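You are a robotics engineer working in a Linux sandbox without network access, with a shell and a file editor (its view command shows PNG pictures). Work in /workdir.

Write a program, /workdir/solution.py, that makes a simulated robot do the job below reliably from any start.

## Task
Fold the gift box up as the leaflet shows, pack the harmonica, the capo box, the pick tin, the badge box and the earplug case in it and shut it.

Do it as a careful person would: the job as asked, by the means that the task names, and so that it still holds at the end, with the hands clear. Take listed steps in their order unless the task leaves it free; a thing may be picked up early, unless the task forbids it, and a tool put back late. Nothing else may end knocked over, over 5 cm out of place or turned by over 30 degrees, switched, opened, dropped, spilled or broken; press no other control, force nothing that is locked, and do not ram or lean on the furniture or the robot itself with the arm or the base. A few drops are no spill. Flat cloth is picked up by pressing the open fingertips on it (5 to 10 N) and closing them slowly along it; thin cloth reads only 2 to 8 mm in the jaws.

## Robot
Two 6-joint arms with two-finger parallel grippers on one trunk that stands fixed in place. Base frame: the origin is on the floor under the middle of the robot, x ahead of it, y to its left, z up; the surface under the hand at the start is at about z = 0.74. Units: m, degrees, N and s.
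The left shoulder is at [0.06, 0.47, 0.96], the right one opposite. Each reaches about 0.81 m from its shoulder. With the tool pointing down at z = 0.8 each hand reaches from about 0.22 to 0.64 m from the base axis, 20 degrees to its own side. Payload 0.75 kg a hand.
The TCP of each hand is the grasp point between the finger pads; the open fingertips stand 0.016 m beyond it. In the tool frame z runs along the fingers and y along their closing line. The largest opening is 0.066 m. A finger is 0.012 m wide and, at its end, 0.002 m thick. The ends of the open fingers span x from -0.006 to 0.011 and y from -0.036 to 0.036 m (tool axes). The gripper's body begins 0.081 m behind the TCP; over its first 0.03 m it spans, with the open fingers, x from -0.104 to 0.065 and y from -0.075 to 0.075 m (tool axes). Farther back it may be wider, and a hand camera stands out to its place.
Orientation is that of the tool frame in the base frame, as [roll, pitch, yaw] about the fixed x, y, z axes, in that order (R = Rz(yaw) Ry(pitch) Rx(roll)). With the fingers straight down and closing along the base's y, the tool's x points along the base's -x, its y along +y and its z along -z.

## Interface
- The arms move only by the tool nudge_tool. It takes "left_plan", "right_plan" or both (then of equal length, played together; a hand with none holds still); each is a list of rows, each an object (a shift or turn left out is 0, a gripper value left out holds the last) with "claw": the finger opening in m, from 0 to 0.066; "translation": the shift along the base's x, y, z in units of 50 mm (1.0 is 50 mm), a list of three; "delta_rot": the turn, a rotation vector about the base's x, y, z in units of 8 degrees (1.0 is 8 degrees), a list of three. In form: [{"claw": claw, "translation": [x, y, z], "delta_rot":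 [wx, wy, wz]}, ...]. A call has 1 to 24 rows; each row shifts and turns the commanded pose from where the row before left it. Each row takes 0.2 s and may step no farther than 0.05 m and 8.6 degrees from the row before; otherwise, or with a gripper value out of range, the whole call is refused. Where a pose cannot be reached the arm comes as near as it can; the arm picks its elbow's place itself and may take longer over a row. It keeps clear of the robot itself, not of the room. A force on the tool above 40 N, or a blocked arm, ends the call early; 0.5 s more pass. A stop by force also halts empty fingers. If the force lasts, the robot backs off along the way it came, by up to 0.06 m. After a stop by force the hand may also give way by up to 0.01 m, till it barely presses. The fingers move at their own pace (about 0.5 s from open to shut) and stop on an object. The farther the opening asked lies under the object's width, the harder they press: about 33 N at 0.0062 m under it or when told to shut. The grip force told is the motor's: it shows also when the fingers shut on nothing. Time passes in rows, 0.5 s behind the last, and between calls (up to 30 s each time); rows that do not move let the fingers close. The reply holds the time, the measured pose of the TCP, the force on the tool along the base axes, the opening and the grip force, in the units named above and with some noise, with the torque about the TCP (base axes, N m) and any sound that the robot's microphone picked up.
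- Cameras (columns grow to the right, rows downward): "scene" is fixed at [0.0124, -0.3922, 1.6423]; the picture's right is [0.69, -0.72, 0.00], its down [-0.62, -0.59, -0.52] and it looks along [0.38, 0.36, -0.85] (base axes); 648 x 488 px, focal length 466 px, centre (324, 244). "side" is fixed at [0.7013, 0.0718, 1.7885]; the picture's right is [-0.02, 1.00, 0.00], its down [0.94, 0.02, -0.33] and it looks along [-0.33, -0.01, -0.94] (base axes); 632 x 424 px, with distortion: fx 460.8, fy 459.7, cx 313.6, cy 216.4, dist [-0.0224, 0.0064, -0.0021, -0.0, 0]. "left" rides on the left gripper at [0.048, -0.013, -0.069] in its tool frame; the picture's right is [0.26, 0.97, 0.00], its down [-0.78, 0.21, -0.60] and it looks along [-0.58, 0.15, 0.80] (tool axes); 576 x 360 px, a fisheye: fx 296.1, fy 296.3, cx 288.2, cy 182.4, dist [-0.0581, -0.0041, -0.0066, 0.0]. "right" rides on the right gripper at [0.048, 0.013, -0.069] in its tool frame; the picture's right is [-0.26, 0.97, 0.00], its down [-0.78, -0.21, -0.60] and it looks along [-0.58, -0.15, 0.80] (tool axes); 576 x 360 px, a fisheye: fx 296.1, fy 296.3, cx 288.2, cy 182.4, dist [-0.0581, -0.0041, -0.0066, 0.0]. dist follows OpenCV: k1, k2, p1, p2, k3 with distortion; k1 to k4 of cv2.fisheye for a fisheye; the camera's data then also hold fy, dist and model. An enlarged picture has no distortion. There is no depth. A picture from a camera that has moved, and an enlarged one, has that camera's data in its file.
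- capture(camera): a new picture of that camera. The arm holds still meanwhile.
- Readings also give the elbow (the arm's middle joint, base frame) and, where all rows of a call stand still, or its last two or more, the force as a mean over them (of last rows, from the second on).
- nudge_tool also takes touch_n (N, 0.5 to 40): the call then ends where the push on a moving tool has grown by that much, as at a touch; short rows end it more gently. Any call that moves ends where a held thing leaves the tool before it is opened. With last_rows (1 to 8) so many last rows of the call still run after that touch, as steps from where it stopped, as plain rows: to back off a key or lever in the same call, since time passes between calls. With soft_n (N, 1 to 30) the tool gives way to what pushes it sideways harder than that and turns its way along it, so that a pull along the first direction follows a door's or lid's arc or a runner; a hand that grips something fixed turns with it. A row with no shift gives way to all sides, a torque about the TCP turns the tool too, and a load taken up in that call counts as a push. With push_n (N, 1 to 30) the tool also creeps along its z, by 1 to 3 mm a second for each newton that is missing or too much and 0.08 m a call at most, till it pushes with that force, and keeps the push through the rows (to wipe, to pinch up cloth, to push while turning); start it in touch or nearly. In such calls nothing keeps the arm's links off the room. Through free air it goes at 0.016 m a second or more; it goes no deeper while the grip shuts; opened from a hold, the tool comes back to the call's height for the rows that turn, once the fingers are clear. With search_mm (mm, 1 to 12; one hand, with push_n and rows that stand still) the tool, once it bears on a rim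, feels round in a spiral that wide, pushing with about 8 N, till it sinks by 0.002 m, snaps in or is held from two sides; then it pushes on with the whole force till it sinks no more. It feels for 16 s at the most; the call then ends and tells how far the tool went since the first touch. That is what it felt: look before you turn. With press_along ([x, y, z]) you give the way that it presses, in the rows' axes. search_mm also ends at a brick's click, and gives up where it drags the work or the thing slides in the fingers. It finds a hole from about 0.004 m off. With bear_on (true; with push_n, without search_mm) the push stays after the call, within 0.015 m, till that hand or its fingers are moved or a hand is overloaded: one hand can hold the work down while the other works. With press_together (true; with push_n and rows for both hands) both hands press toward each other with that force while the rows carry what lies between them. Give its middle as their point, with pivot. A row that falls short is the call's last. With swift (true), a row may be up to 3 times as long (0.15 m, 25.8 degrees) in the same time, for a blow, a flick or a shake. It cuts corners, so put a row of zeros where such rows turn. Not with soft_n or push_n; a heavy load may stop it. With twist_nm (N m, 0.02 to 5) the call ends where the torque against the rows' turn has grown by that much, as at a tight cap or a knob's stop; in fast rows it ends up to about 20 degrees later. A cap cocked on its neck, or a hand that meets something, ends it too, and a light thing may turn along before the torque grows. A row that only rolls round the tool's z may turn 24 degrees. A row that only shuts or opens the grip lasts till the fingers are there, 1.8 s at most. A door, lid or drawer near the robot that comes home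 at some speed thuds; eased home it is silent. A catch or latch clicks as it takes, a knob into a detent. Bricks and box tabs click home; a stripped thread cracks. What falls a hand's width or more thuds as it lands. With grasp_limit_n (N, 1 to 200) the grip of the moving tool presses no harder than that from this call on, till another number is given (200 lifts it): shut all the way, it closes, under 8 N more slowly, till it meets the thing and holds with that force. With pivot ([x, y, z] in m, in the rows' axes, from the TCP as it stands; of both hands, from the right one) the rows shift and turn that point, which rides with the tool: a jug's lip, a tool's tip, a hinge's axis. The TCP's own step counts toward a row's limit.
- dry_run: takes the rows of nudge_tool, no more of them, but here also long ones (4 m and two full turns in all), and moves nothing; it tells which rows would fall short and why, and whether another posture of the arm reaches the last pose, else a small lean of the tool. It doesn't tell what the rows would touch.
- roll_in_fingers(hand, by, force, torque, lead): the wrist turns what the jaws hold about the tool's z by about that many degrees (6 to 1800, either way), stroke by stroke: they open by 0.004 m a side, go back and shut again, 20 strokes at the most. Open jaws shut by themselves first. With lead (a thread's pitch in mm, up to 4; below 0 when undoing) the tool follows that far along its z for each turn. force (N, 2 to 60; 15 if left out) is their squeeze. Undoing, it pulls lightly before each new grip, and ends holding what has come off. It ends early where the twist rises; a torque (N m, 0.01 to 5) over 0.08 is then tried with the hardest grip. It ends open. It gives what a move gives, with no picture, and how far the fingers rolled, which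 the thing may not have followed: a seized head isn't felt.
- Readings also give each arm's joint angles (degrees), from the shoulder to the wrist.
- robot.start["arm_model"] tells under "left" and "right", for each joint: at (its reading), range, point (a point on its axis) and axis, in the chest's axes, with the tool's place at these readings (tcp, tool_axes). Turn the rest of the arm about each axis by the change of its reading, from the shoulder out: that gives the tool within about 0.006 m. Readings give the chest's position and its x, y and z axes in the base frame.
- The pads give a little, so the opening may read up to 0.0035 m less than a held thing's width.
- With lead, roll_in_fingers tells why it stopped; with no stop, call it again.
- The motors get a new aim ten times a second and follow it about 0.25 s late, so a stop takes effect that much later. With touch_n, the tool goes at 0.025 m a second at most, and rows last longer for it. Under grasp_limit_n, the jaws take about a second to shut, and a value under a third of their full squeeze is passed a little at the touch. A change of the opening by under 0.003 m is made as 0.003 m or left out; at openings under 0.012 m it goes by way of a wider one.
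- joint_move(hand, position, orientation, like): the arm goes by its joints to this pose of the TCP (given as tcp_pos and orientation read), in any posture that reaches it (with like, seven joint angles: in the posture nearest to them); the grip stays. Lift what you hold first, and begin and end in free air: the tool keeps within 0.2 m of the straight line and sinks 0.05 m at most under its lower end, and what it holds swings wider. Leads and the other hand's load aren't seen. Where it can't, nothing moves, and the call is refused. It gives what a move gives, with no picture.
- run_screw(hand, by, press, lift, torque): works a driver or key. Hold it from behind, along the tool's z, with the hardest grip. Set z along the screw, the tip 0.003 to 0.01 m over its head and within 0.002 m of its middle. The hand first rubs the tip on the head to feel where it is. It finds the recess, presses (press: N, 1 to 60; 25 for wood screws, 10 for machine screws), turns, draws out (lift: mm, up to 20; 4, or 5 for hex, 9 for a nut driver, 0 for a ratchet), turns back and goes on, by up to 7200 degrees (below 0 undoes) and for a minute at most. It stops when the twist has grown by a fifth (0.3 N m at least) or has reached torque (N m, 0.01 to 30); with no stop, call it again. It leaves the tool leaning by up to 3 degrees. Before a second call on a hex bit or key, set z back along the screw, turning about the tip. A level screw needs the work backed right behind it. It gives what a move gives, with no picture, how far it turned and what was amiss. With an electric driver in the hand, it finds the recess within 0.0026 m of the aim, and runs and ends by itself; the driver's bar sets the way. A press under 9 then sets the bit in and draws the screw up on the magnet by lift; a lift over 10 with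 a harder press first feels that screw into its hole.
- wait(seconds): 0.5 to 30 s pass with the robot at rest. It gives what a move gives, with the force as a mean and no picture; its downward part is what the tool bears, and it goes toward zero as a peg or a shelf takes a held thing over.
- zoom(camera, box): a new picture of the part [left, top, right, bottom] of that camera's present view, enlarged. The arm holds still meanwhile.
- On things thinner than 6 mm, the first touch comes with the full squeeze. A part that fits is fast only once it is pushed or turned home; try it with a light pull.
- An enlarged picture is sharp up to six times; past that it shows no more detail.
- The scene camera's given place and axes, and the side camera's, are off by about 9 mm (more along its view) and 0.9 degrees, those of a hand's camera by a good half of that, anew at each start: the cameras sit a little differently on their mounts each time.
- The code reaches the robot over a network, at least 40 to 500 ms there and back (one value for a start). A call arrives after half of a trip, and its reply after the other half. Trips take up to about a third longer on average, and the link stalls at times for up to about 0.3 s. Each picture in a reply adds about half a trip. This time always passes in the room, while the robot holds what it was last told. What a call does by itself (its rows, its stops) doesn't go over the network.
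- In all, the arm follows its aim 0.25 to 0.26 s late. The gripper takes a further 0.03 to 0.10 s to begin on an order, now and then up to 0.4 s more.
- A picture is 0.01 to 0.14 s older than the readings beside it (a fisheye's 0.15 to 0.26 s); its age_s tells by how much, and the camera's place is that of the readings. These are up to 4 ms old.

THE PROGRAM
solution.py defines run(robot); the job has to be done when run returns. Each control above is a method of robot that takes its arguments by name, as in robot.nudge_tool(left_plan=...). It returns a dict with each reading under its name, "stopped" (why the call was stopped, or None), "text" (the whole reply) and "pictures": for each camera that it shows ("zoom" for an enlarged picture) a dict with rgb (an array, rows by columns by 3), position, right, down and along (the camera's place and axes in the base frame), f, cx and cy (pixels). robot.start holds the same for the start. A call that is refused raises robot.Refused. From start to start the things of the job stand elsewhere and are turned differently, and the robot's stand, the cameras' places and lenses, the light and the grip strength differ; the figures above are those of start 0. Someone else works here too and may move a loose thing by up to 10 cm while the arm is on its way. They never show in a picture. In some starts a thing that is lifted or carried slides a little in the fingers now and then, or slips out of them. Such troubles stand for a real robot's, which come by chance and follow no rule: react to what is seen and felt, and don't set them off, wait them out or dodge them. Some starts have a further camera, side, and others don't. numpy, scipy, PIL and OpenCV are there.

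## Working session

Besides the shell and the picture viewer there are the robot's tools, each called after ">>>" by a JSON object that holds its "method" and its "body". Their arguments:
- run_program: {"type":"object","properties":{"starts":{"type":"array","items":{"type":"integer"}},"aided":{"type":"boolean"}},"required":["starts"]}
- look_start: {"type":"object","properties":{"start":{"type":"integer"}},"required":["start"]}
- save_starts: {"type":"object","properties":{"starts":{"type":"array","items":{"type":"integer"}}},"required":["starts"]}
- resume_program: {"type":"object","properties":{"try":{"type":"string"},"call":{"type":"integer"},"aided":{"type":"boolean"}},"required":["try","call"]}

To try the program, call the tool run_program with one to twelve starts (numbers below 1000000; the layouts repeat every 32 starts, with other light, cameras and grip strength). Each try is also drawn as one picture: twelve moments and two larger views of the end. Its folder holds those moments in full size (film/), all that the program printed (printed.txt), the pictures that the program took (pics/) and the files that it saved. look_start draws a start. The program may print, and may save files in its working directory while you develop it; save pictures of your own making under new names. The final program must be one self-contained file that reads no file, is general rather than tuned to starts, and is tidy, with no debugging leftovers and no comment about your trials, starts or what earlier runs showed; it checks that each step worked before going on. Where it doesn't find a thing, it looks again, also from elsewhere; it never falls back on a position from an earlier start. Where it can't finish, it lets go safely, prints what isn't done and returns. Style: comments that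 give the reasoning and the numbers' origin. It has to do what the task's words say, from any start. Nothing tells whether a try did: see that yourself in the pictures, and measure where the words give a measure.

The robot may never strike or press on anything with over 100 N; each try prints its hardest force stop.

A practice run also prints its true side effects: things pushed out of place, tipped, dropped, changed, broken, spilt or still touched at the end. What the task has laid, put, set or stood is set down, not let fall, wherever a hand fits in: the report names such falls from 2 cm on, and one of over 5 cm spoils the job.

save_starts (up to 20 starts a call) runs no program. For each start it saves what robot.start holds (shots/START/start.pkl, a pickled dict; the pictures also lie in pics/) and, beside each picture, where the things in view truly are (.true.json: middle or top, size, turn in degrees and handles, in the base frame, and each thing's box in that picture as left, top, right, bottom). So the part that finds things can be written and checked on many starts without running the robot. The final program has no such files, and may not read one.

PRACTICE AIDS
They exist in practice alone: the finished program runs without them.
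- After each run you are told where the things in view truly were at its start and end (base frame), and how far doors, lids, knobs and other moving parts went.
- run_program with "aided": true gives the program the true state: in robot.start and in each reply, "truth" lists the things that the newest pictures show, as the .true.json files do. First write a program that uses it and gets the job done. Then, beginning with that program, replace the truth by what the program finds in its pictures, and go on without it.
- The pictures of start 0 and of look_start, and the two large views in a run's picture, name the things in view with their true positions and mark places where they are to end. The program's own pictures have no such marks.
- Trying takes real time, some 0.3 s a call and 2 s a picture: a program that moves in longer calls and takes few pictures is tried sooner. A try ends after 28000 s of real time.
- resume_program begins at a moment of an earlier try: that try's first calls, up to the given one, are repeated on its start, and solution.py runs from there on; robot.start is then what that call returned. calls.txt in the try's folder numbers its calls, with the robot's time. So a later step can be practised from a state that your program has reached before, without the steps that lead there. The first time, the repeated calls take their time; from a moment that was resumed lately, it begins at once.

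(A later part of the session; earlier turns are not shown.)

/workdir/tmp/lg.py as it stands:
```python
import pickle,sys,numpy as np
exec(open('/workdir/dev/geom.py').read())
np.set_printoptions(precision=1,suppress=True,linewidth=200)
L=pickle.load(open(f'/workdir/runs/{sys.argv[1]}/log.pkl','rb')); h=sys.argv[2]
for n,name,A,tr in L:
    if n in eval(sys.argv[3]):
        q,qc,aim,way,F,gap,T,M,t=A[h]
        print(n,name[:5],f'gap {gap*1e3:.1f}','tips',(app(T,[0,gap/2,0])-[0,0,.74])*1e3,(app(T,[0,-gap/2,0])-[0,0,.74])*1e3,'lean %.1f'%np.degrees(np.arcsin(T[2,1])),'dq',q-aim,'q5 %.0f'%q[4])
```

```bash
cd /workdir && cat src/h_job.py && python3 lg.py 77:139 945 968
```

```text
# ------------------------------------------------------------------------------------------------------------ the job

# Where each thing lies in the box, with its length along x (mm), and how far the hand leans toward the lid to keep the
# wedge of its fingers off the nearest wall. This leaves a finger's room between them, and room for wings and flap.
# The long things go in from the back to the front, so that opening fingers nudge them away from the flap's way.
PLACES = {'harmonica': (-29, 50, -14), 'capo box': (-36, 8, 0), 'pick tin': (49, -26, 6),
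          'badge box': (-30, -38, 15), 'earplug case': (56, 33, -6)}
# The table that the hands sweep around the box while they fold it (mm).
ELBOW_ROOM = symmetric([(55, -345), (55, -200), (200, -150), (200, 265), (110, 345), (45, 380)])


class Job(Carrier):
    """The steps of the job."""

    def station(self, x=0.395, y=-0.06):
        """The box square to the robot. At the default place both arms reach all that they have to fold."""
        side = np.sign(self.box.T[1, 1])
        return pose(UP * (self.box.T[2, 3] - TABLE)) @ Box.lying(x, y * side, 90 - 90 * side).T

    def find_all(self):
        self.find_box()
        self.calibrate_arms()
        self.survey(*THINGS)
        # To raise a near panel, a finger has to stand on the table 0.156 m this side of the box's middle. The blank
        # may hide the table's edge in places, so the nearer readings count. The platform needs 0.415 m in any case.
        bare = cv2.blur(self.wood, (5, 15))[:, abs(CELLS[0, :, 1]) < 0.35] > 0.5
        edge = np.percentile(CELLS[bare.argmax(0)[bare.any(0)], 0, 0], 25)
        self.outer = self.station(np.clip(edge + 0.172, 0.415, 0.455))

    def make_room(self):
        sweep = [Box(blend(self.box.T, self.outer, share)) for share in np.linspace(0, 1, 12)]
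        self.taken = painted([outline for box in sweep for outline in box.outlines()], 15) | painted(
            [apply(T, np.c_[ELBOW_ROOM, np.zeros(len(ELBOW_ROOM))] / 1e3) for T in (self.outer, self.station(0.36))])

        def clear(thing):
            return not (painted([thing.outline()]) & self.taken).any()

        for name in THINGS:
            if not clear(self.things[name]):
                self.bring(name, clear)
        self.park(self.rear)
        self.look(self.front, -130)

    def raise_sides(self):
        front, rear = self.front, self.rear
        self.slide(self.outer, front)
        self.crease(front, 'near side', (-90, -40, 0), (-1, 0, 0), 53, TO_LID, tilt=8)
        self.slide(self.station(0.34), front)
        self.crease(front, 'far side', (90, -40, 0), AWAY, 53, TO_LID, tilt=8)
        self.slide(self.station(), front)
        # The inner wall's edge is lifted a little now, while a finger can still pin the card: the roll starts under it.
        # The pin stands in the middle of the 7 mm strip between the two walls, or the wrong crease would bend.
        self.crease(front, 'inner', (0, -133.4, 0), TO_FRONT, 52, AWAY, slightly=True)
        self.slide(self.station(), front)
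        self.hold(rear, (0, 100, 0), (0, -0.6, -1), 20)
        for side in (NEAR, FAR):
            ears = [WHICH[side] + 'front ear', WHICH[side] + 'back ear']
            self.box.angle.update(dict.fromkeys(ears, -22))  # they meet the card as the side goes over, and bend back
            self.overbend(front, WHICH[side] + 'side', (96.5 * side, -15, 0), (side, 0, 0), 53, (0, 0.15, -1), TO_FRONT,
                          93, lead=16 + 6 * side, also=ears)  # the arm is softer at the far side

    def fold_front_ears(self):
        self.front_ear(NEAR)
        self.front_ear(FAR)

    def roll_front_wall(self):
        def action():
            if self.box.angle['front'] < 18:
                self.hold(self.rear, (5, -40, 0), (0.15, -0.8, -1), 24)
                self.look(self.front, -170, 'inner')
                self.lift_front()
            self.hold(self.rear, (0, 62, 0), (0, -0.6, -1), 20)
            # Seen from behind, the wall stands out against the table.
            self.look(self.front, -110, 'front', 'inner', *(['top'] if self.box.angle['top'] else []), top=TO_FRONT)
            if self.box.angle['front'] < 18:
                return
            try:
                self.roll()
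                self.press_home()
            finally:
                if self.box.angle['front'] < 90:
                    self.claw(self.front, OPEN)  # or the springing wall would cling to the fingers and lift the box
                    self.rise(self.front, 0.08)

        self.attempt('lock the front wall', self.front, action, lambda: self.box.angle['front'] == 90, tries=5)
        for side in (NEAR, FAR):
            self.box.angle.update({WHICH[side] + 'side': 90, WHICH[side] + 'front ear': 90})

    def fold_back_ears(self):
        front = self.front
        self.line(front, self.tips((-5, -71, 12), (0, 0.09, -1), AWAY), angle=4)  # it holds the box by the roll
        self.claw(front, 0)
        front.contact = np.zeros(3)
        self.push(front, 10)
        self.look(self.rear, 130, 'near back ear', 'far back ear')
        self.back_ear(NEAR)
        self.back_ear(FAR)
        self.push(front, 0)
        self.claw(front, 30)
        self.rise(front, 0.07)
        self.park(front)

    def fold_wings_and_flap(self):
        """These need the table under the lid, so they are creased before the back wall goes up."""
        rear = self.rear
        self.slide(self.outer, rear)
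        self.crease(rear, 'near wing', (-85.3, 217, 0), (-1, 0, 0), 45, TO_FRONT)
        self.slide(self.station(), rear)
        self.crease(rear, 'far wing', (85.3, 217, 0), AWAY, 45, TO_FRONT)
        self.crease(rear, 'flap', (0, 266.2, 0), TO_LID, 45, AWAY)
        self.slide(self.station(), rear)
        self.hold(self.front, (0, 33, 0), (0, 0.22, -1), 20)
        for side in (NEAR, FAR):
            hinge = (91.8 * side, 215, 0)
            self.overbend(rear, WHICH[side] + 'wing', hinge, (side, 0, 0), 45, (0, -0.1, -1), TO_FRONT, 92)
        # The flap is left short of square: its spring against the front wall is what keeps the lid shut.
        self.overbend(rear, 'flap', (0, 272.7, 0), TO_LID, 45, (0.1, 0, -1), AWAY, 72)

    def raise_back_wall(self):
        def action():
            self.hold(self.front, (25, -15, 0), (0, 0.25, -1), 20)
            if self.box.angle['back'] < 18:
                self.lift_lid()
            self.raise_back()
            self.rise(self.front, 0.07)

        def raised():
            self.look_at_lid()
            return self.box.angle['back'] >= 35

        self.slide(self.station(0.38, 0), self.rear)  # where both hands reach into it
        self.attempt('raise the back wall', self.rear, action, raised)

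    def pack(self, name):
        x, y, lean = PLACES[name]

        def places(thing):
            flat = pose(self.point((x, y, CARD + 1)), turn(UP * heading(self.vector(AWAY))))
            axis = np.cross(UP, self.vector(TO_LID))
            return [(pose(UP * thing.size[1] / 2e3 * abs(cos_sin(angle)[1])) @ about(flat[:3, 3], axis * angle) @ flat,
                     0.3 * abs(angle - lean)) for angle in (lean - 6, lean, lean + 6)]

        def inside(thing):
            corners = self.local(thing.outline())
            return abs(corners[:, 0]).max() < 89 and -61 < corners[:, 1].min() and corners[:, 1].max() < 70

        self.bring(name, inside, places)

    def shut(self):
        forces = iter((12, 20, 26, 26))  # more force pushes a wing past a thing that is in its way

        def opening():  # from the near side, the lid's edges stand out against the table
            self.park(self.rear)
            place = np.array([-130, 5, 140])
            self.go(self.front, self.tips(place, self.outward(self.front, place, 8), AWAY), OPEN)
            if not self.locate(self.front, 'back', 'lid'):
                self.look(self.front, -130, 'back', 'lid')
            return 180 - self.box.angle['back'] - self.box.angle['lid']

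        def action():
            if self.box.angle['back'] + self.box.angle['lid'] < 166:  # the flap is not in yet
                self.close_lid()
                if opening() > 14:
                    return
            self.press_seam(next(forces))

        self.look_at_lid()
        self.attempt('shut the lid', self.rear, action, lambda: opening() < 3, tries=4)
        self.park(self.front)

    def steps(self):
        return [('find the box and the things', self.find_all), ('make room', self.make_room),
                ('raise the sides', self.raise_sides), ('fold the front ears in', self.fold_front_ears),
                ('roll the front wall over', self.roll_front_wall), ('fold the back ears in', self.fold_back_ears),
                ('fold the wings and the flap', self.fold_wings_and_flap),
                ('raise the back wall', self.raise_back_wall),
                *((f'pack the {name}', lambda name=name: self.pack(name)) for name in THINGS),
                ('shut the box', self.shut)]


def run(robot):
    job = Job(robot)
    steps = job.steps()
    for i, (what, step) in enumerate(steps):
        try:
            step()
        except Trouble as trouble:
            print(f'Stopped: {trouble}. Not done: {"; ".join(what for what, _ in steps[i:])}.')
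            for arm in job.arms.values():
                job.back_off(arm)
            return
    print('The box is folded, packed and shut.')
/workdir/runs/077_start139 865 1016
945 go/claw r[58 32 75] e[2 1 -1] g66 back:8 far back ear:93 far side:90 near back ear:83 near side:89 inner:89 top:90 front:90 far front ear:90 <gift 390 -68 741 3 0> 
946 view_of/go r[34 9 94] e[3 2 2] g66  
947 view_of/wait  
948 seek/view_of  fit 0.93 moved [ 4.  -0.7] off [ 1.5 -2.2] -0.0  | earplug case 0.83 [440.5 -30.5] off [ 0.5 -2.5] 2
949 look_at_lid/go r[2 -99 129] e[1 1 -1] g66 near front ear:90 
950 look_at_lid/wait  
951 shut/look_at_lid  fit 0.88 moved [0.4 0.6] off [ 1.9 -1.7] -0.0 back:8(8) lid:-2(-2)
952 go/claw r[1 -101 128] e[2 -0 -2] g0  
953 hold/go r[1 -73 67] e[1 -0 1] g0  
954 close_lid/hold r[-2 -73 57] e[-2 -0 1] g0  
955 hold/push r[-1 -72 56] e[-1 1 0] g0  
956 go/claw l[-96 474 243] e[2 -2 2] g0  
957 get_behind_lid/go l[0 306 166] e[0 -1 178] g0 flap:75 
958 get_behind_lid/go   stopped in row 9 (left hand): the force on the tool passed i
959 get_behind_lid/go r[-1 -72 56] e[-1 1 0] g0  
960 back_off/push l[4 303 4] e[-0 -0 -0] g0  
961 back_off/draw_back l[-0 320 19] e[-5 1 3] g0  
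962 back_off/draw_back l[4 338 32] e[0 -0 1] g0  
963 back_off/rise l[4 339 72] e[0 1 1] g0  
964 opening/park l[-99 476 242] e[-2 1 0] g0  
965 go/claw r[1 -59 79] e[0 14 23] g62  <gift 392 -68 751 3 7> <harm 359 -21 769 -3 7> <capo 359 -62 763 179 7> <pick 440 -91 758 -178 7> <badg 342 -59 783 -4 7> <earp 442 -31 777 -174 85> 
966 opening/go r[-129 -2 119] e[1 -7 -21] g66 near wing:89 <gift 392 -71 741 3 0> <harm 360 -36 753 -2 0> <capo 360 -71 753 -178 0> <pick 441 -97 752 -178 0> <badg 343 -73 772 -3 0> <earp 445 -55 761 -152 28> 
967 opening/wait  
968 shut/opening  fit 0.87 moved [ 2.1 -1.1] off [1.9 0.2] 0.2 back:5(7) lid:-1(-1)
```

```bash
cd /workdir && cat src/f_folds.py
```

```text
# ----------------------------------------------------------------------------------------------------------- folding

# The way the front wall rolls over: the angles of its three creases, and how far down the inner wall the finger is.
ROLL = [(50, 8, 55, 28), (64, 12, 61, 29), (74, 15, 66, 31), (80, 20, 72, 33), (83, 26, 82, 34), (84, 33, 93, 36),
        (85, 42, 106, 39), (86, 52, 118, 42), (88, 60, 119, 42)]
YIELDS, KEEPS = 14, 0.66  # a crease that is held bent keeps this share of its bend beyond 14 degrees


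class Folder(Bench):
    """The single folds."""

    def on_panel(self, name, flat, angles):
        """Where a point of the flat blank (mm) lies at these crease angles, and the panel's axes there."""
        frame = Box(angle=angles).frames()[name]
        return apply(frame, np.divide(flat, 1e3)) * 1e3, frame[:3, :3]

    def bent(self, arm, y, name, least, also=()):
        self.look(arm, y, name, *also)
        return self.box.angle[name] >= least

    def crease(self, arm, name, pin, out, width, top, tilt=0, slightly=False):
        """Raises a panel that lies flat, `out` from the pin. One fingertip pins the card just inside the crease. The
        other slides in over the table to the panel's edge and lifts it as the hand leans. After each stroke the panel
        stays higher (about 11, 28 and 58 degrees), till the finger gets under it and the jaws nearly close on it."""
        pin, out = pin + UP * 2.5, np.array(out)
        spread, stance, least = min(width + 13, OPEN), np.zeros(2), 28 if slightly else 45
        # How high the outer tip is set over the table (mm): it has to catch the 3 mm edge, but if it bears on the table
        # the pin slips. The joints' play decides between the two, so the tries vary it.
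        hovers = cycle((0.2, -0.1, 0.6, -0.4, 1))

        def at(lean, gap, height=0):
            (c, s), (upright, aside) = cos_sin(lean), cos_sin(tilt)
            along = (out * s - UP * c) * upright + (0, aside, 0)
            x = np.cross(out * c + UP * s, along)
            return self.tips(pin + UP * (height + 5 * abs(aside)), along, x * np.sign(x @ top), -out, gap)

        def lean_to(gap, *leans, **more):
            """Turns about the pinning fingertip; each lean comes with its degrees a row. Opening jaws keep pace."""
            stages = [stance.copy()]
            for lean, step in leans:
                count = int(max(abs(stages[-1] - (lean, gap)) / (step, 10))) + 1
                stages += list(np.linspace(stages[-1], (lean, gap), count + 1)[1:])
            claw = [opening for _, opening in stages[:-2]] + [gap] if gap == spread > stance[1] else None
            stance[:] = lean, gap
            arm.contact = apply(inverse(at(*stance)), self.point(pin))
            self.line(arm, *(at(*stage) for stage in stages[1:]), step=1, angle=90, claw=claw, **more)

        def heights():
            """Of the pin and of the outer tip as read, in mm."""
            T = arm.now()
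            return T[2, 3] * 1e3 + np.array([-1, 1]) * T[2, 1] * np.sign(T[:3, 1] @ self.vector(out)) * spread / 2

        def land():
            self.go(arm, at(1, spread, 28), spread)
            self.locate(arm)
            self.line(arm, at(1, spread, 7), step=0.006, free=True)
            arm.contact = apply(inverse(arm.goal()), self.point(pin))
            self.line(arm, at(1, spread), step=0.004)
            self.push(arm, 15)
            stance[:] = 1, spread
            if self.box.angle[name] < 8:
                # The hand's lean is known only to a degree, so each tip feels for its own level.
                card = heights()[0]
                lean_to(spread, (-6.5, 2), force=-8 * UP)  # the lean itself adds the other 7 N
                drop = card - heights()[1] - next(hovers)
                for _ in range(3):
                    wrong = np.degrees((drop + np.diff(heights())[0]) / spread)
                    if abs(wrong) > 0.2:
                        lean_to(spread, (stance[0] - wrong, 1), force=-15 * UP)

        def strokes():
            for _ in range(5):
                flat = self.box.angle[name] < 8
                self.claw(arm, width - 13 if flat or slightly else 0, limit=8)  # more than 8 N would buckle the panel
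                lean_to(arm.gap, (stance[0], 1))
                if arm.gap > 6:
                    lean_to(arm.gap, *([(18, 1.5), (29, 2)] if flat else [(18, 3), (42 if slightly else 45, 3)]))
                if arm.gap < (width - 10 if flat else 1.2):
                    return  # the finger has slipped over the edge
                self.box.angle[name] = 11 if flat else 58 if arm.gap < 25 else self.box.angle[name] + 5
                if arm.gap < 30:
                    lean_to(arm.gap, (10, 5), force=-3 * UP)
                else:  # jaws that went on closing would draw the eased pin into the crease
                    self.move(arm, [arm.aim] * 2, claw=arm.gap + 3, force=-3 * UP)
                lean_to(spread, (1, 5))
                if self.box.angle[name] >= least:
                    return
                self.push(arm, 15, rows=2)

        def action():
            land()
            strokes()
            self.line(arm, pose(UP * 0.008) @ arm.goal(), step=0.003, force=np.zeros(3))
            self.rise(arm, 0.07)

        def raised():  # seen from aside, a flat panel and a steep one look much alike, so what was felt has a say
            felt = self.box.angle[name]
            self.look(arm, np.clip(pin[1] - 70 if arm is self.front else pin[1] + 20, -150, 240), name)
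            if abs(self.box.angle[name] - felt) > 28:
                self.box.angle[name] = felt
            return self.box.angle[name] >= least

        self.attempt(f'raise the {name}', arm, action, raised, tries=9)

    def overbend(self, arm, name, hinge, out, width, along, top, rest, lead=22, also=()):
        """Lays a raised panel over inward with one open fingertip and keeps it there, so that it springs back to the
        angle `rest`. Card gives way slowly, so the hand runs ahead of it by `lead` degrees at most, some 12 N."""
        out, radius, most = np.array(out), width - 8, YIELDS + rest / KEEPS

        def at(angle, off=0):
            c, s = cos_sin(angle)
            place = hinge + out * (radius * c + 1.5 * s + off) + UP * (1.5 + radius * s - 1.5 * c)
            return self.tips(place, along, top, out, OPEN)

        def reached():
            tip = self.local(arm.now()[:3, 3]) + out * OPEN / 2 - hinge
            return heading((tip @ out, tip[2] - 1.5)) + np.degrees(1.5 / radius)

        def action():
            nonlocal most
            aim = min(most - 8, 140)  # beyond 140 degrees a side's ears rub on the card
            self.go(arm, at(min(self.box.angle[name], 90) - 5, 20), OPEN)
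            self.settle(arm)
            self.line(arm, *map(at, np.linspace(90, aim, 6)), step=0.008)
            for _ in range(9):
                if reached() > most - 2:
                    break
                aim = min(aim + most - reached(), max(aim, reached() + lead), 178)
                self.line(arm, at(aim), step=0.003)
                self.wait(4)
            self.wait(18)
            most = reached()
            self.line(arm, *map(at, np.linspace(aim, rest, 5)[1:]), at(rest, 16), step=0.012)
            self.rise(arm)
            self.box.angle[name] = rest

        def stands():
            nonlocal most, lead
            done = self.bent(arm, -130 if arm is self.front else 240, name, rest - 6, also)
            most, lead = min(most + (rest - self.box.angle[name]) / KEEPS, 168), lead + 2
            return done

        self.attempt(f'stand the {name} up', arm, action, stands)

    def front_ear(self, side):
        """Grips an ear low down and swings it round its crease, far enough for it to stay across the front."""
        arm, name = self.front, WHICH[side] + 'front ear'

        def at(angle):
            place, axes = self.on_panel(name, (117 * side, -121, 1.5), {WHICH[side] + 'side': 88, name: angle})
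            along = self.outward(arm, place, 12)
            return self.tips(place, along - axes[:, 2] * (along @ axes[:, 2]), side * axes[:, 1])

        def action():
            start = np.clip(self.box.angle[name], -15, 70)
            self.go(arm, at(start), OPEN)
            self.claw(arm, 0)
            if arm.gap < 1:
                raise Trouble('the ear is not between the fingers')
            self.line(arm, *map(at, np.arange(145, start, -7)[::-1]), angle=8)
            self.wait(8)
            self.line(arm, *map(at, np.linspace(145, 105, 4)), step=0.02)
            self.line(arm, *map(at, (95, 85, 78)), step=0.02, claw=12)
            self.claw(arm, 30)
            self.rise(arm, 0.06)
            self.box.angle[name] = 84

        self.attempt(f'fold the {name} in', arm, action, lambda: self.bent(arm, -130, name, 68, also=['inner']))

    def lift_front(self):
        """Bends the front wall up by the inner wall's edge. A crease is stiffest the first time, so a mere push on the
        inner wall would only curl that further."""
        arm, inner = self.front, self.box.angle['inner']

        def at(front, back=0):
            c, s = cos_sin(np.clip(90 - front - inner, 12, 45))
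            place = self.on_panel('inner', (0, -175, 1.5), {'front': front, 'inner': inner})[0]
            return self.tips(place + back * np.array([0, -s, c]), (0, s, -c), AWAY)

        start = self.box.angle['front']
        self.go(arm, at(start, 24), 30)
        self.line(arm, at(start), step=0.008, free=True)
        self.claw(arm, 0, limit=25)
        if arm.gap < 1:
            raise Trouble('the inner wall is not between the fingers')
        self.line(arm, *map(at, np.linspace(start, 62, 20)[1:]))
        self.wait(8)
        self.line(arm, *map(at, np.linspace(62, 32, 6)[1:]))
        self.claw(arm, 30)
        self.line(arm, at(32, 35))
        self.box.angle.update(front=34, inner=inner - 4)

    def roll(self):
        """Rolls the front wall over the ears. One finger curls the inner wall over while the other backs the front
        wall, till the two walls are pinched together."""
        arm, self.clicks = self.front, 0

        def face(front, top, inner, down):
            angles = {'front': front, 'top': top, 'inner': inner}
            if front + top + inner >= 70:
                return self.on_panel('inner', (0, -136.4 - down, 0), angles)[0]
            c, s = cos_sin(70)  # a wall that still lies low rests with its edge on the leaning finger
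            return self.on_panel('inner', (0, -188.4, 0), angles)[0] - (52 - down) * np.array([0, -c, s])

        def at(place, lean, gap):
            c, s = cos_sin(lean)
            return self.tips(place, (0, s, -c), AWAY, (0, c, s), gap)

        def follow(stages):
            goals, openings = [], []
            for stage in stages:
                place = face(*stage)
                lean = np.clip(heading((place[1] + 81, place[2] - 30)), 0, 45)
                backing = -81 - 2 * max(80 - stage[0], 0) - 3 * (lean > 10) if lean > 0 else -79
                openings.append(min((place[1] - backing) / cos_sin(lean)[0], OPEN))
                goals.append(at(place, lean, openings[-1]))
            try:
                self.line(arm, *goals, step=1, angle=90, claw=openings[:1] + openings[:-1])  # the fingers lead the arm
            except Trouble as trouble:
                if 'held thing left' not in str(trouble):  # the card only slid along a finger
                    raise

        names = 'front', 'top', 'inner'
        now = (*(self.box.angle[name] for name in names), 28)
        stages = [now] + [stage for stage in ROLL if sum(stage[:3]) > sum(now[:3])]
        c, s = cos_sin(sum(now[:3]))
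        self.go(arm, at(face(*now) + 26 * np.array([0, -s, max(-c, 0)]), 45, OPEN), OPEN)
        self.line(arm, at(face(*now) + 5 * np.array([0, -s, max(-c, 0)]), 45, OPEN), step=0.008, free=True)
        for stage, following in zip(stages, stages[1:]):
            for name, angle in zip(names, following):  # where it springs back to unless the tabs catch
                self.box.angle[name] = max(self.box.angle[name], KEEPS * (angle - YIELDS))
            follow(np.linspace(stage, following, 9 if stage is now else 5)[1:])
        self.line(arm, self.tips((0, -73, 16), DOWN, AWAY), claw=6)
        for _ in range(3):
            if arm.gap < 14:
                break
            # The tabs are caught on the floor. A pinch low down has more leverage, and a slight lift frees them.
            self.claw(arm, arm.gap + 5)
            self.line(arm, self.tips((0, -73, 6), DOWN, AWAY), step=0.004)
            self.claw(arm, 0)
            self.line(arm, self.tips((0, -73, 20), DOWN, AWAY), step=0.003)
        if not 6 < arm.gap < 14:
            raise Trouble('the two walls are not pinched together')

    def press_home(self):
        """The rear hand presses on the roll while the front hand squeezes and eases it, which walks the two tabs down
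        into their slots; each clicks. A firmer push then seats the roll, so that the flap will have room behind it."""
        front, rear = self.front, self.rear

        def at(offset):
            return self.tips(spot + offset, (0.6, -0.42, -1), TO_FRONT)

        self.line(front, self.tips((3, -73, 12), (-0.25, 0, -1), AWAY), angle=4)  # makes room for the other gripper
        self.rise(rear, 0.08)
        spot = np.array([-65, self.local(front.now()[:3, 3])[1] + 3, 59])
        self.move(rear, rear.swing(at((-35, 120, 45))), free=True)  # the wrist turns well clear of the other gripper
        try:
            self.line(rear, at((-10, 20, 30)), free=True)
            self.line(rear, at((0, 0, 8)), step=0.01, free=True)
            self.settle(rear)
            self.line(rear, at((0, 0, 0)), step=0.004)
            rear.contact = np.zeros(3)
            self.push(rear, 28, rows=8)
            for squeeze in range(10):
                self.claw(front, 0)
                self.claw(front, 13)
                if self.clicks >= 2:
                    break
                if squeeze == 3:
                    self.push(rear, 33)
            self.rise(rear, 0.005)  # the sinking roll has carried the finger toward its inner edge
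            self.line(rear, at((0, 1, 5)), at((0, 1, -1)), step=0.004)
            for newtons, seconds in ((31, 5), (34, 14)):
                self.push(rear, newtons, rows=8)
                self.wait(seconds)
        finally:
            if self.clicks >= 2:
                self.box.angle.update(front=90, top=90, inner=90)
            self.rise(rear, 0.01)
            self.line(rear, at((-30, 60, 60)), at((-35, 120, 60)))

    def back_ear(self, side):
        """Pushes a back ear round with the shut fingertips."""
        arm, name = self.rear, WHICH[side] + 'back ear'
        hinge = np.array([96.5 * side, 73.3, 38])
        along, top = self.outward(arm, hinge, 27 if side == FAR else 15), (-0.3, 1, 0) if side == FAR else TO_FRONT
        axes = self.box.T[:3, :3].T @ self.tips(hinge, along, top)[:3, :3]
        ends = np.array([finger_point(finger, True, back, 0, edge)  # what of the fingers is below the ear's top
                         for finger, back, edge in product((1, -1), (0, 16), (1, -1))]) @ axes.T

        def at(angle, off=0):
            c, s = cos_sin(angle)
            normal = np.array([side * c, s, 0])
            foremost = ends[(ends @ normal).argmin()] * (1, 1, 0)
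            return self.tips(hinge + 36 * np.array([-side * s, c, 0]) + normal * (1.5 + off) - foremost, along, top)

        def action():
            start = self.box.angle[name]
            self.go(arm, at(start, 12), 0)
            self.line(arm, *map(at, np.arange(148, start, -12)[::-1]), step=0.012)
            self.wait(20)
            self.line(arm, *map(at, np.linspace(148, 90, 5)), at(90, 10), step=0.015)
            self.rise(arm, 0.05)
            self.box.angle[name] = 90

        self.attempt(f'fold the {name} in', arm, action, lambda: self.bent(arm, 130, name, 62))

    def lift_lid(self):
        """Bends the back wall up by the near wing, so that a hand can get under the lid."""
        arm = self.rear

        def at(angle, up=0):
            (place, axes), (c, s) = self.on_panel('lid', (-91.8, 192, 24 + up), {'back': angle}), cos_sin(38)
            return self.tips(place, axes @ (0, -s, -c), axes @ TO_FRONT)

        start = self.box.angle['back']
        self.go(arm, at(start), 30)
        self.claw(arm, 0, limit=20)
        if arm.gap < 1:
            raise Trouble('the wing is not between the fingers')
        self.line(arm, *map(at, np.linspace(start, 54, 12)[1:]))
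        self.wait(8)
        self.line(arm, *map(at, np.linspace(54, 30, 6)[1:]))
        self.claw(arm, 30)
        self.line(arm, at(30, 45))
        self.box.angle['back'] = 24

    def on_lid(self, back, lid, up, off=0):
        """The shut fingertips on the lid's outer face, `up` mm from its crease."""
        lean = np.interp(back + lid, [25, 55, 90, 180], [50, 62, 62, 38])
        (c, s), corner = cos_sin(lean), 5 * abs(cos_sin(back + lid + lean - 90)[0])
        place = self.on_panel('lid', (0, 129.6 + up, -corner - off), {'back': back, 'lid': lid})[0]
        return self.tips(place, (0, -s, -c), (0, -c, s))

    def look_at_lid(self):
        self.park(self.rear)
        self.look(self.front, -100, 'back', 'lid')

    def get_behind_lid(self):
        first = self.on_lid(self.box.angle['back'], self.box.angle['lid'], 125, 28)
        self.go(self.rear, pose(self.vector((0, 0.05, 0))) @ first, 0, height=0.2)
        self.line(self.rear, first, step=0.02, free=True)

    def raise_back(self):
        """Stands the back wall up. The fingers slide down the lid meanwhile, so that its own crease stays open."""
        self.get_behind_lid()
        for stage in ((38, 5, 125, 10), (50, 10, 105), (65, 8, 65), (80, 5, 30), (90, 5, 12, -3)):
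            if stage[0] > self.box.angle['back']:
                self.line(self.rear, self.on_lid(*stage), step=0.015)
        self.wait(10)
        self.line(self.rear, *(self.on_lid(*stage) for stage in ((80, 5, 30), (65, 5, 55), (50, 5, 80, 5),
                                                                 (45, 5, 80, 25), (45, 5, 125, 40))), step=0.02)
        self.line(self.rear, pose(self.vector((0, 0.05, 0))) @ self.rear.goal())
        self.box.angle['back'] = 50

    def close_lid(self):
        """The rear hand swings the lid over. The flap would land on the front wall, so the front hand's fingers stand
        there as a shoehorn. From then on the rear hand goes only straight down, since it would drag the light box."""
        front, rear, bias = self.front, self.rear, 0

        def horn(y, z):
            c, s = cos_sin(25)
            return self.tips((0, y - 2, z), (0, s, -c), AWAY)

        def lower(angle):
            nonlocal bias  # the lid's push and the joints' friction keep the hand a few millimetres high
            (c, s), (run, rise) = cos_sin(50), cos_sin(angle)
            goal = self.tips((0, -32, 57.6 + (108.5 * run + 1.5) / rise), (0, -s, -c), (0, -c, s))
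            for _ in range(2):
                self.line(rear, pose(UP * bias) @ goal, step=0.006)
                high = rear.now()[2, 3] - goal[2, 3]
                if high < 0.002 or bias - high < -0.015:
                    break
                bias -= high

        self.hold(front, (0, -73, 54), (0, 1, -1), 12)
        self.get_behind_lid()
        back, lid = self.box.angle['back'] - 5, self.box.angle['lid'] + 5
        self.box.angle.update(back=85, lid=55)  # about where the lid comes to rest if it is let go early
        self.line(rear, *(self.on_lid(angle, lid, 85) for angle in np.r_[back:90:8, 90]))
        self.line(rear, *(self.on_lid(90, angle, 85) for angle in np.r_[min(lid + 5, 50):53:6, 57]))
        self.line(rear, self.on_lid(90, 55, 128), step=0.01)
        lower(58)
        self.rise(front, 0.002)
        self.line(front, self.tips((0, -120, 70), (0, 1, -1), AWAY))
        lower(66)
        self.move(front, front.swing(horn(-115, 82)), free=True)
        for y, z in ((-85, 72), (-70, 63), (-61, 61)):
            self.line(front, horn(y, z), step=0.005)
        for angle, y in ((71, -62), (76, -64), (79, -66)):
            lower(angle)
            self.line(front, horn(y, 61))
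        self.line(front, horn(-130, 85), step=0.012)
        lower(85)
        self.wait(10)
        self.box.angle.update(back=87, lid=88, flap=90)
        self.rise(rear, 0.06)
        self.park(rear)

    def press_seam(self, newtons):
        """One fingertip on the lid and one on the front wall press the lid flush and no farther."""
        arm = self.front
        self.go(arm, self.tips((0, -61, 72), DOWN, AWAY), 24)
        self.line(arm, self.tips((0, -61, 56), DOWN, AWAY), step=0.003)
        arm.contact = np.zeros(3)
        self.push(arm, newtons)
        self.wait(25)
        self.rise(arm)
```

```bash
cd /workdir && python3 lg.py 77:139 865 945 | cut -c1-260; cat src/g_carry.py
```

```text
/workdir/runs/077_start139 865 1016
865 view_of/park r[-143 -326 242] e[-3 3 0] g66 far wing:96 lid:-2 flap:76 near wing:89 near front ear:90 inner:89 top:90 front:90 far front ear:90 <gift 391 -63 741 3 0> 
866 go/claw l[-107 471 241] e[-6 1 -1] g66  
867 view_of/go l[65 419 90] e[2 -0 -2] g66 back:24 far back ear:93 
868 view_of/wait  
869 seek/view_of   | earplug case 0.91 [468.5 346. ] off [-0.5  3. ] 65
870 carry/go l[93 409 31] e[-2 3 -3] g66  <work 775 470 760 -86 0> 
871 carry/settle l[94 407 30] e[-1 1 -4] g66  
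872 carry/settle l[95 409 34] e[-0 2 -0] g66  
873 bring/carry l[95 407 7] e[0 0 -2] g66  <work 775 470 800 -95 0> 
874 carry/settle l[96 408 7] e[1 2 -2] g66  
875 carry/settle l[95 407 9] e[1 1 -0] g66  
876 carry/claw l[97 405 11] e[2 -1 1] g40  
877 carry/go l[65 118 209] e[0 0 0] g8 back:22 far side:90 near back ear:84 <earp 384 13 767 -22 147>  stopped in row 17 (left hand): the held thing left the tool;
878 carry/wait  
879 back_off/push l[64 119 208] e[-1 0 -0] g1  
880 back_off/draw_back l[59 126 230] e[-1 2 2] g1  
881 back_off/draw_back l[56 129 255] e[2 -1 5] g1  
882 back_off/rise l[53 130 296] e[-0 -1 5] g1  
883 go/claw l[54 130 297] e[0 -1 7] g66  
884 view_of/go l[35 150 223] e[-2 -1 5] g66  
885 view_of/wait  
886 seek/view_of   | earplug case 0.29 
887 view_of/go l[26 164 218] e[0 0 1] g66 near side:89 
888 view_of/wait  
889 seek/view_of   | earplug case 0.29 
890 view_of/park l[-102 469 246] e[-1 -1 4] g66  
891 view_of/go r[-19 -330 229] e[3 -1 -2] g66  
892 view_of/wait  
893 survey/view_of   | earplug case 0.26 
894 view_of/park r[-140 -328 243] e[0 1 2] g66  
895 view_of/go l[15 459 233] e[-2 0 1] g66  
896 view_of/wait  
897 survey/view_of   | earplug case 0.29 
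898 view_of/park l[-102 469 247] e[-1 -1 5] g66  
899 view_of/go r[-184 -247 228] e[0 2 -3] g66  
900 view_of/wait  
901 survey/view_of   | earplug case 0.31 [459. -79.] off [ 75. -92.] 30
902 view_of/park r[-141 -327 240] e[-1 2 -2] g66  
903 view_of/go l[-151 396 233] e[1 1 1] g66  
904 view_of/wait  
905 survey/view_of   | earplug case 0.80 [392.    7.5] off [ 8.  -5.5] 43
906 view_of/park l[-102 469 242] e[-1 -1 1] g66  
907 view_of/go r[-18 45 95] e[2 1 3] g66  
908 view_of/wait  
909 seek/view_of  fit 0.88 moved [-0.6 -0.4] off [ 2.3 -2.1] -0.5  | earplug case 0.72 [385.8  12. ] off [ 1.8 -1. ] 4
910 go/claw r[-17 46 95] e[3 2 3] g42  
911 carry/go r[-2 79 50] e[2 2 5] g42  
912 carry/settle r[-3 77 45] e[1 -0 -1] g42  
913 bring/carry r[-3 81 26] e[1 4 6] g42 back:19 <earp 385 19 768 -18 139> 
914 carry/settle r[-2 83 27] e[2 6 6] g42  <harm 360 -13 754 2 3> <earp 385 20 769 -16 135> 
915 carry/settle r[-1 83 26] e[2 6 6] g42  <harm 360 -13 753 2 0> 
916 carry/claw r[-3 81 21] e[1 4 1] g20 back:9 <harm 359 -14 753 -3 0> <earp 383 18 766 -7 91> 
917 carry/go r[116 -221 48] e[-1 -1 1] g20  <gift 390 -68 741 3 0> <harm 358 -19 753 -3 0> <capo 357 -60 753 179 0> <pick 438 -90 752 -178 0> <badg 340 -55 772 -5 0> <earp 514 -278 793 -1 91> 
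918 bring/carry r[115 -221 31] e[-2 -1 -2] g20  <earp 513 -278 776 -1 91> 
919 carry/settle r[116 -223 31] e[-1 -3 -3] g20  
920 carry/settle r[117 -221 32] e[-1 -1 -1] g20  
921 bring/carry r[120 -219 24] e[2 2 3] g20  <earp 517 -275 770 -1 91> 
922 carry/settle r[117 -220 22] e[0 0 1] g20  
923 carry/claw r[116 -220 21] e[-2 -0 -0] g27  <earp 513 -275 760 8 93> 
924 bring/carry r[115 -222 49] e[-2 -2 -3] g27  
925 go/claw r[116 -222 50] e[-2 -2 -1] g66  
926 view_of/go r[84 -233 92] e[1 -0 0] g66  
927 view_of/go r[84 -233 92] e[0 -0 1] g66  
928 view_of/wait  
929 seek/view_of   | earplug case 0.91 [ 511.3 -280. ] off [-1.7 -5. ] 0
930 go/claw r[84 -232 92] e[1 0 1] g42  
931 carry/go r[109 -220 46] e[0 -0 0] g42  
932 bring/carry r[108 -220 21] e[-0 -1 1] g42  
933 carry/claw r[109 -221 20] e[0 -1 -0] g20  
934 carry/go r[63 14 83] e[8 -17 8] g20  <earp 453 -45 822 171 83> 
935 carry/go r[57 33 77] e[1 2 2] g20  <earp 447 -26 816 -175 85> 
936 carry/wait  
937 bring/carry  fit 0.80 moved [-5.7 -4.4] off [-2.5 -1.5] 0.5 
938 bring/carry r[55 32 37] e[-1 1 2] g20  <earp 439 -31 777 -174 85> 
939 carry/settle r[56 31 34] e[0 0 -1] g20  <earp 440 -32 773 -175 85> 
940 bring/carry r[59 34 28] e[3 3 5] g20  <earp 442 -29 767 -174 85> 
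941 carry/settle r[58 33 26] e[2 2 3] g20  
942 carry/settle r[57 33 25] e[1 2 2] g20  <earp 441 -31 764 -174 85> 
943 carry/claw r[55 30 22] e[-1 -1 -2] g27  
944 bring/carry r[57 32 72] e[1 1 -4] g27  <earp 440 -28 764 -178 93> 
945 go/claw r[58 32 75] e[2 1 -1] g66  
# -------------------------------------------------------------------------------------------------- moving the things

GRIP = 12  # N: ample for 100 g, and light enough for a carton
FOUND = 0.52  # a true match scores over 0.55 and a false one under 0.47


class Carrier(Folder):
    """Finding the things, and carrying them."""

    def __init__(self, robot):
        super().__init__(robot)
        self.things, self.fallen = {}, set()
        self.taken = np.zeros(CELLS.shape[:2], bool)  # where the box and the hands need the table

    def nearest_arm(self, xy):
        return self.arms['left' if xy[1] > 0.02 * self.box.T[1, 1] else 'right']

    def over_box(self, xy):
        return bool(abs(self.local(np.r_[xy, TABLE])).max() < 100)

    def view_of(self, arm, xy, distance):
        """A picture of a spot on the table from this far behind the fingertips."""
        target = np.r_[xy, TABLE + 0.01]
        leans = (pose(target, pointing(heading(target - SHOULDER[arm.hand]), lean))
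                 for lean in range(-25 if xy[0] < PLATFORM[0] + 0.09 else 0, 41, 5))  # to see past the platform
        poses = (self.lifted([T @ pose((0.2 * distance + 0.02, 0, -distance))])[0] for T in leans)
        self.park(self.other(arm))
        self.go(arm, next((T for T in poses if arm.stretch(T) < EASY_STRETCH), self.parked(arm)), OPEN)
        picture = self.view(arm)
        self.note_table(picture)
        if self.over_box(xy) and not self.locate(arm, picture=picture):
            self.look_at_lid()
        return picture

    def spot(self, picture, name, xy, radius):
        """Looks for a thing around a spot and notes where it is."""
        guesses = [self.things.get(name, Thing(name))]
        if name in self.fallen:  # it may lie on its side, and in the box also on top of another thing
            length, width, height = THINGS[name][0]
            guesses = [Thing(name), Thing(name, size=(length, height, width))]
            guesses += [Thing(name, floor=0.022)] * self.over_box(xy)
        thing, quality = find_thing(picture, guesses, np.linalg.norm(CELLS - xy, axis=2) < radius)
        found = quality > FOUND - 0.07 * self.over_box(thing.xy)  # shade and neighbours leave less contrast in there
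        if found:
            self.things[name] = thing
        return found

    def survey(self, *names):
        """Looks over the table till all these things are found. The views overlap where the fingers hide a part."""
        missing = set(names)
        for x, y in ((0.45, 0.38), (0.27, 0.28), (0.58, 0.36), (0.27, 0.42), (0.38, 0.48), (0.5, 0.2), (0.28, 0.1)):
            for side in (-1, 1):
                if missing:
                    xy = np.array([x, y * side])
                    picture = self.view_of(self.nearest_arm(xy), xy, 0.22)
                    missing -= {name for name in missing if self.spot(picture, name, xy, 0.3)}
        if missing:
            raise Trouble(f'cannot find the {" or the ".join(sorted(missing))}')

    def seek(self, name):
        """Finds a thing from close by. It may have been moved or have slipped, so the search widens."""
        for _ in range(4):
            xy = self.things[name].xy
            arm = self.nearest_arm(xy)
            if not any(self.spot(self.view_of(arm, xy, distance), name, xy, radius)
                       for distance, radius in ((0.08, 0.09), (0.2, 0.25))):
                self.survey(name)
            elif np.linalg.norm(self.things[name].xy - xy) < 0.03:
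                return
        raise Trouble(f'cannot make out the {name}')

    def strain(self, arm, T, gap, name):
        """What speaks against a pose of the hand: a long reach, a wrist near its limit, a touch on anything known,
        and its body over what is not bare table, since something tall may stand there."""
        q = arm.joints(T)
        if q is None or arm.stretch(T) > EASY_STRETCH + 0.012:
            return np.inf
        points, card = apply(T, gripper(gap)), self.box.points()
        card = card[card[:, 2] > TABLE + 0.02]
        card = np.concatenate([card - UP * up for up in (0, 0.04, 0.08)])  # the lid overhangs, and the hand comes down
        room = min(self.box.clearance(points), body_clearance(T, card) - 0.005,
                   apply(T, BODY)[:, 2].min() - TABLE - 0.03, (points[:, ::2] - PLATFORM).max(1).min() - 0.015,
                   *(thing.clearance(points) for thing in self.things.values() if thing.name != name))
        return (1e3 * max(arm.stretch(T) - EASY_STRETCH + 0.02, 0) + 5e3 * max(0.003 - room, 0)
                + 0.6 * (self.wood[cells(apply(T, BODY))] < 0).sum()
                + 0.03 * abs(q[5]) + 0.5 * max(abs(q[5]) - 140, 0) + 0.5 * max(20 - abs(q[4]), 0))

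    def plan(self, arm, thing, places):
        """The least strained way to grip a thing across its width and set it on one of the places (pose, cost). The
        hand may lean along the thing, the same at both ends, and come a little askew, as the jaws square it up."""
        spins = range(0, 360, 15) if thing.round else (0, 180)
        skews = (0,) if thing.round else (0, -12, 12)
        best = (np.inf, None, None, None)
        for lean in range(-30, 41, 10):
            def hand(T, spin):  # the fingers touch with their ends, so these go just below the thing's middle
                return T @ pose(UP * (thing.size[2] / 2e3 - 0.0025), pointing(spin, lean))

            picks = [(self.strain(arm, T, min(thing.size[1] + 22, OPEN), thing.name) + abs(skew), T)
                     for spin, skew in product(spins, skews) for T in [hand(thing.T, spin + skew)]]
            puts = [(self.strain(arm, T, thing.size[1] + 8, thing.name) + cost, T, place)
                    for (place, cost), spin in product(places, spins) for T in [hand(place, spin)]]
            if puts:
                pick, put = (min(options, key=lambda option: option[0]) for options in (picks, puts))
                best = min(best, (pick[0] + put[0] + 0.2 * abs(lean), pick[1], *put[1:]), key=lambda option: option[0])
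        return best

    def carry(self, arm, thing, pick, put, place, into_box):
        """Picks a thing up, carries it low and sets it down."""
        width = thing.size[1]
        self.park(self.other(arm))
        self.go(arm, pose(UP * 0.025) @ pick, min(width + 22, OPEN), height=0.05)
        self.settle(arm)
        self.line(arm, pick, step=0.008, free=True)
        self.settle(arm)
        self.claw(arm, 0, limit=GRIP)
        if not width - 5 < arm.gap < width + 3:
            raise Trouble(f'the {thing.name} is not between the fingers')
        try:
            before = self.box.T
            # The thing hides many of the box's edges. If the box seems farther off than the two arms ever differ by,
            # the hand looks again from higher up.
            for height in (0.045, 0.14):
                self.box.T = before
                self.go(arm, self.lifted([put], height)[0], height=0.045)
                if not into_box or not self.locate(arm) or apart(before, self.box.T)[0] < 0.01:
                    break
            put, place = (self.box.T @ inverse(before) @ T for T in (put, place))
            self.line(arm, self.lifted([put], 0.045)[0], pose(UP * 0.012) @ put, step=0.012, free=True)
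            self.settle(arm)
            self.line(arm, put, step=0.004)
            self.settle(arm)
            if arm.gap < width - 5:
                raise Trouble(f'the {thing.name} has slipped out')
            if arm.now()[2, 3] > put[2, 3] + 0.025:  # higher than on any other thing
                raise Trouble(f'the {thing.name} rests on a wall')
        except Trouble:
            self.wait(1)
            if arm.gap < width - 5:
                self.fallen.add(thing.name)
                self.things[thing.name] = thing.moved(*arm.now()[:2, 3], thing.yaw)
            else:
                self.go(arm, pick, height=0.045)  # back to where it came from, rather than letting it fall
            raise
        self.claw(arm, width + 7)
        self.fallen.discard(thing.name)
        self.things[thing.name] = Thing(thing.name, *place[:2, 3], heading(place[:, 0]), thing.size)
        self.line(arm, self.lifted([put], 0.05)[0], step=0.012)

    def pull(self, arm, thing):
        """Hooks the shut fingertips behind a thing that is too far to grip, and draws it some 8 cm nearer."""
        azimuth = heading(thing.xy - SHOULDER[arm.hand][:2])
        away = np.r_[cos_sin(azimuth), 0]
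        behind = min(thing.size[:2] / 2e3 / (abs(away @ thing.T[:3, :2]) + 1e-6)) + 0.022

        def at(distance):
            place = apply(thing.T, UP * 0.009) + away * distance
            poses = [pose(place, pointing(azimuth, lean)) for lean in range(0, 46, 3)]
            return next((T for T in poses if arm.stretch(T) < EASY_STRETCH), poses[-1])

        self.go(arm, pose(UP * 0.025) @ at(behind), 0)
        self.settle(arm)
        self.line(arm, *map(at, behind - np.linspace(0, 0.09, 4)), step=0.008)
        self.rise(arm)
        self.things[thing.name] = thing.moved(*thing.xy - 0.075 * away[:2], thing.yaw)

    def free_spots(self, thing):
        """The nearest spots of bare table where a thing, lying along x, is out of the way and easy to grip."""
        others = painted([other.outline() for other in self.things.values() if other.name != thing.name], 4)
        bare = (cv2.blur(self.wood, (7, 7)) > 0) | painted([thing.outline()], 14)
        fits = np.ones(CELLS.shape[:2], bool)
        for free, room in ((bare, (30, 30)), (~others, (24, 56)), (~self.taken, (12, 12))):
            kernel = np.ones(((thing.size[:2] + room) / GRID / 1e3).astype('i'), np.uint8)
            fits &= cv2.erode(free.astype(np.uint8), kernel) > 0
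        spots = CELLS[::10, ::10][fits[::10, ::10]]
        spots = spots[(spots[:, 0] > 0.3) & (np.linalg.norm(abs(spots) - SHOULDER['left'][:2], axis=1) < 0.54)]
        distances = np.linalg.norm(spots - thing.xy, axis=1)
        return [(pose(UP * 0.001) @ on_table(*spots[i], 0), 100 * distances[i]) for i in distances.argsort()[:6]]

    def bring(self, name, there, places_in_box=None):
        """Moves a thing till it is seen to be there: into the box if one grip serves both ends, else to a free spot.
        A thing that has fallen is taken up and set down properly, if a hand can get at it."""
        for _ in range(10):
            try:
                self.seek(name)
                thing = self.things[name]
                if there(thing) and name not in self.fallen:
                    return
                arm = self.nearest_arm(thing.xy)
                direct = self.plan(arm, thing, places_in_box(thing) if places_in_box else [])
                plan = direct if direct[0] < 90 else self.plan(arm, thing, self.free_spots(thing))
                if plan[0] < 150:
                    self.carry(arm, thing, *plan[1:], into_box=plan is direct)
                elif there(thing):
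                    return
                else:
                    self.pull(arm, thing)
            except Trouble as trouble:
                print(f'move the {name}: {trouble}')
                for arm in self.at_work(self.front, self.rear):
                    self.back_off(arm)
        raise Trouble(f'could not move the {name}')
```

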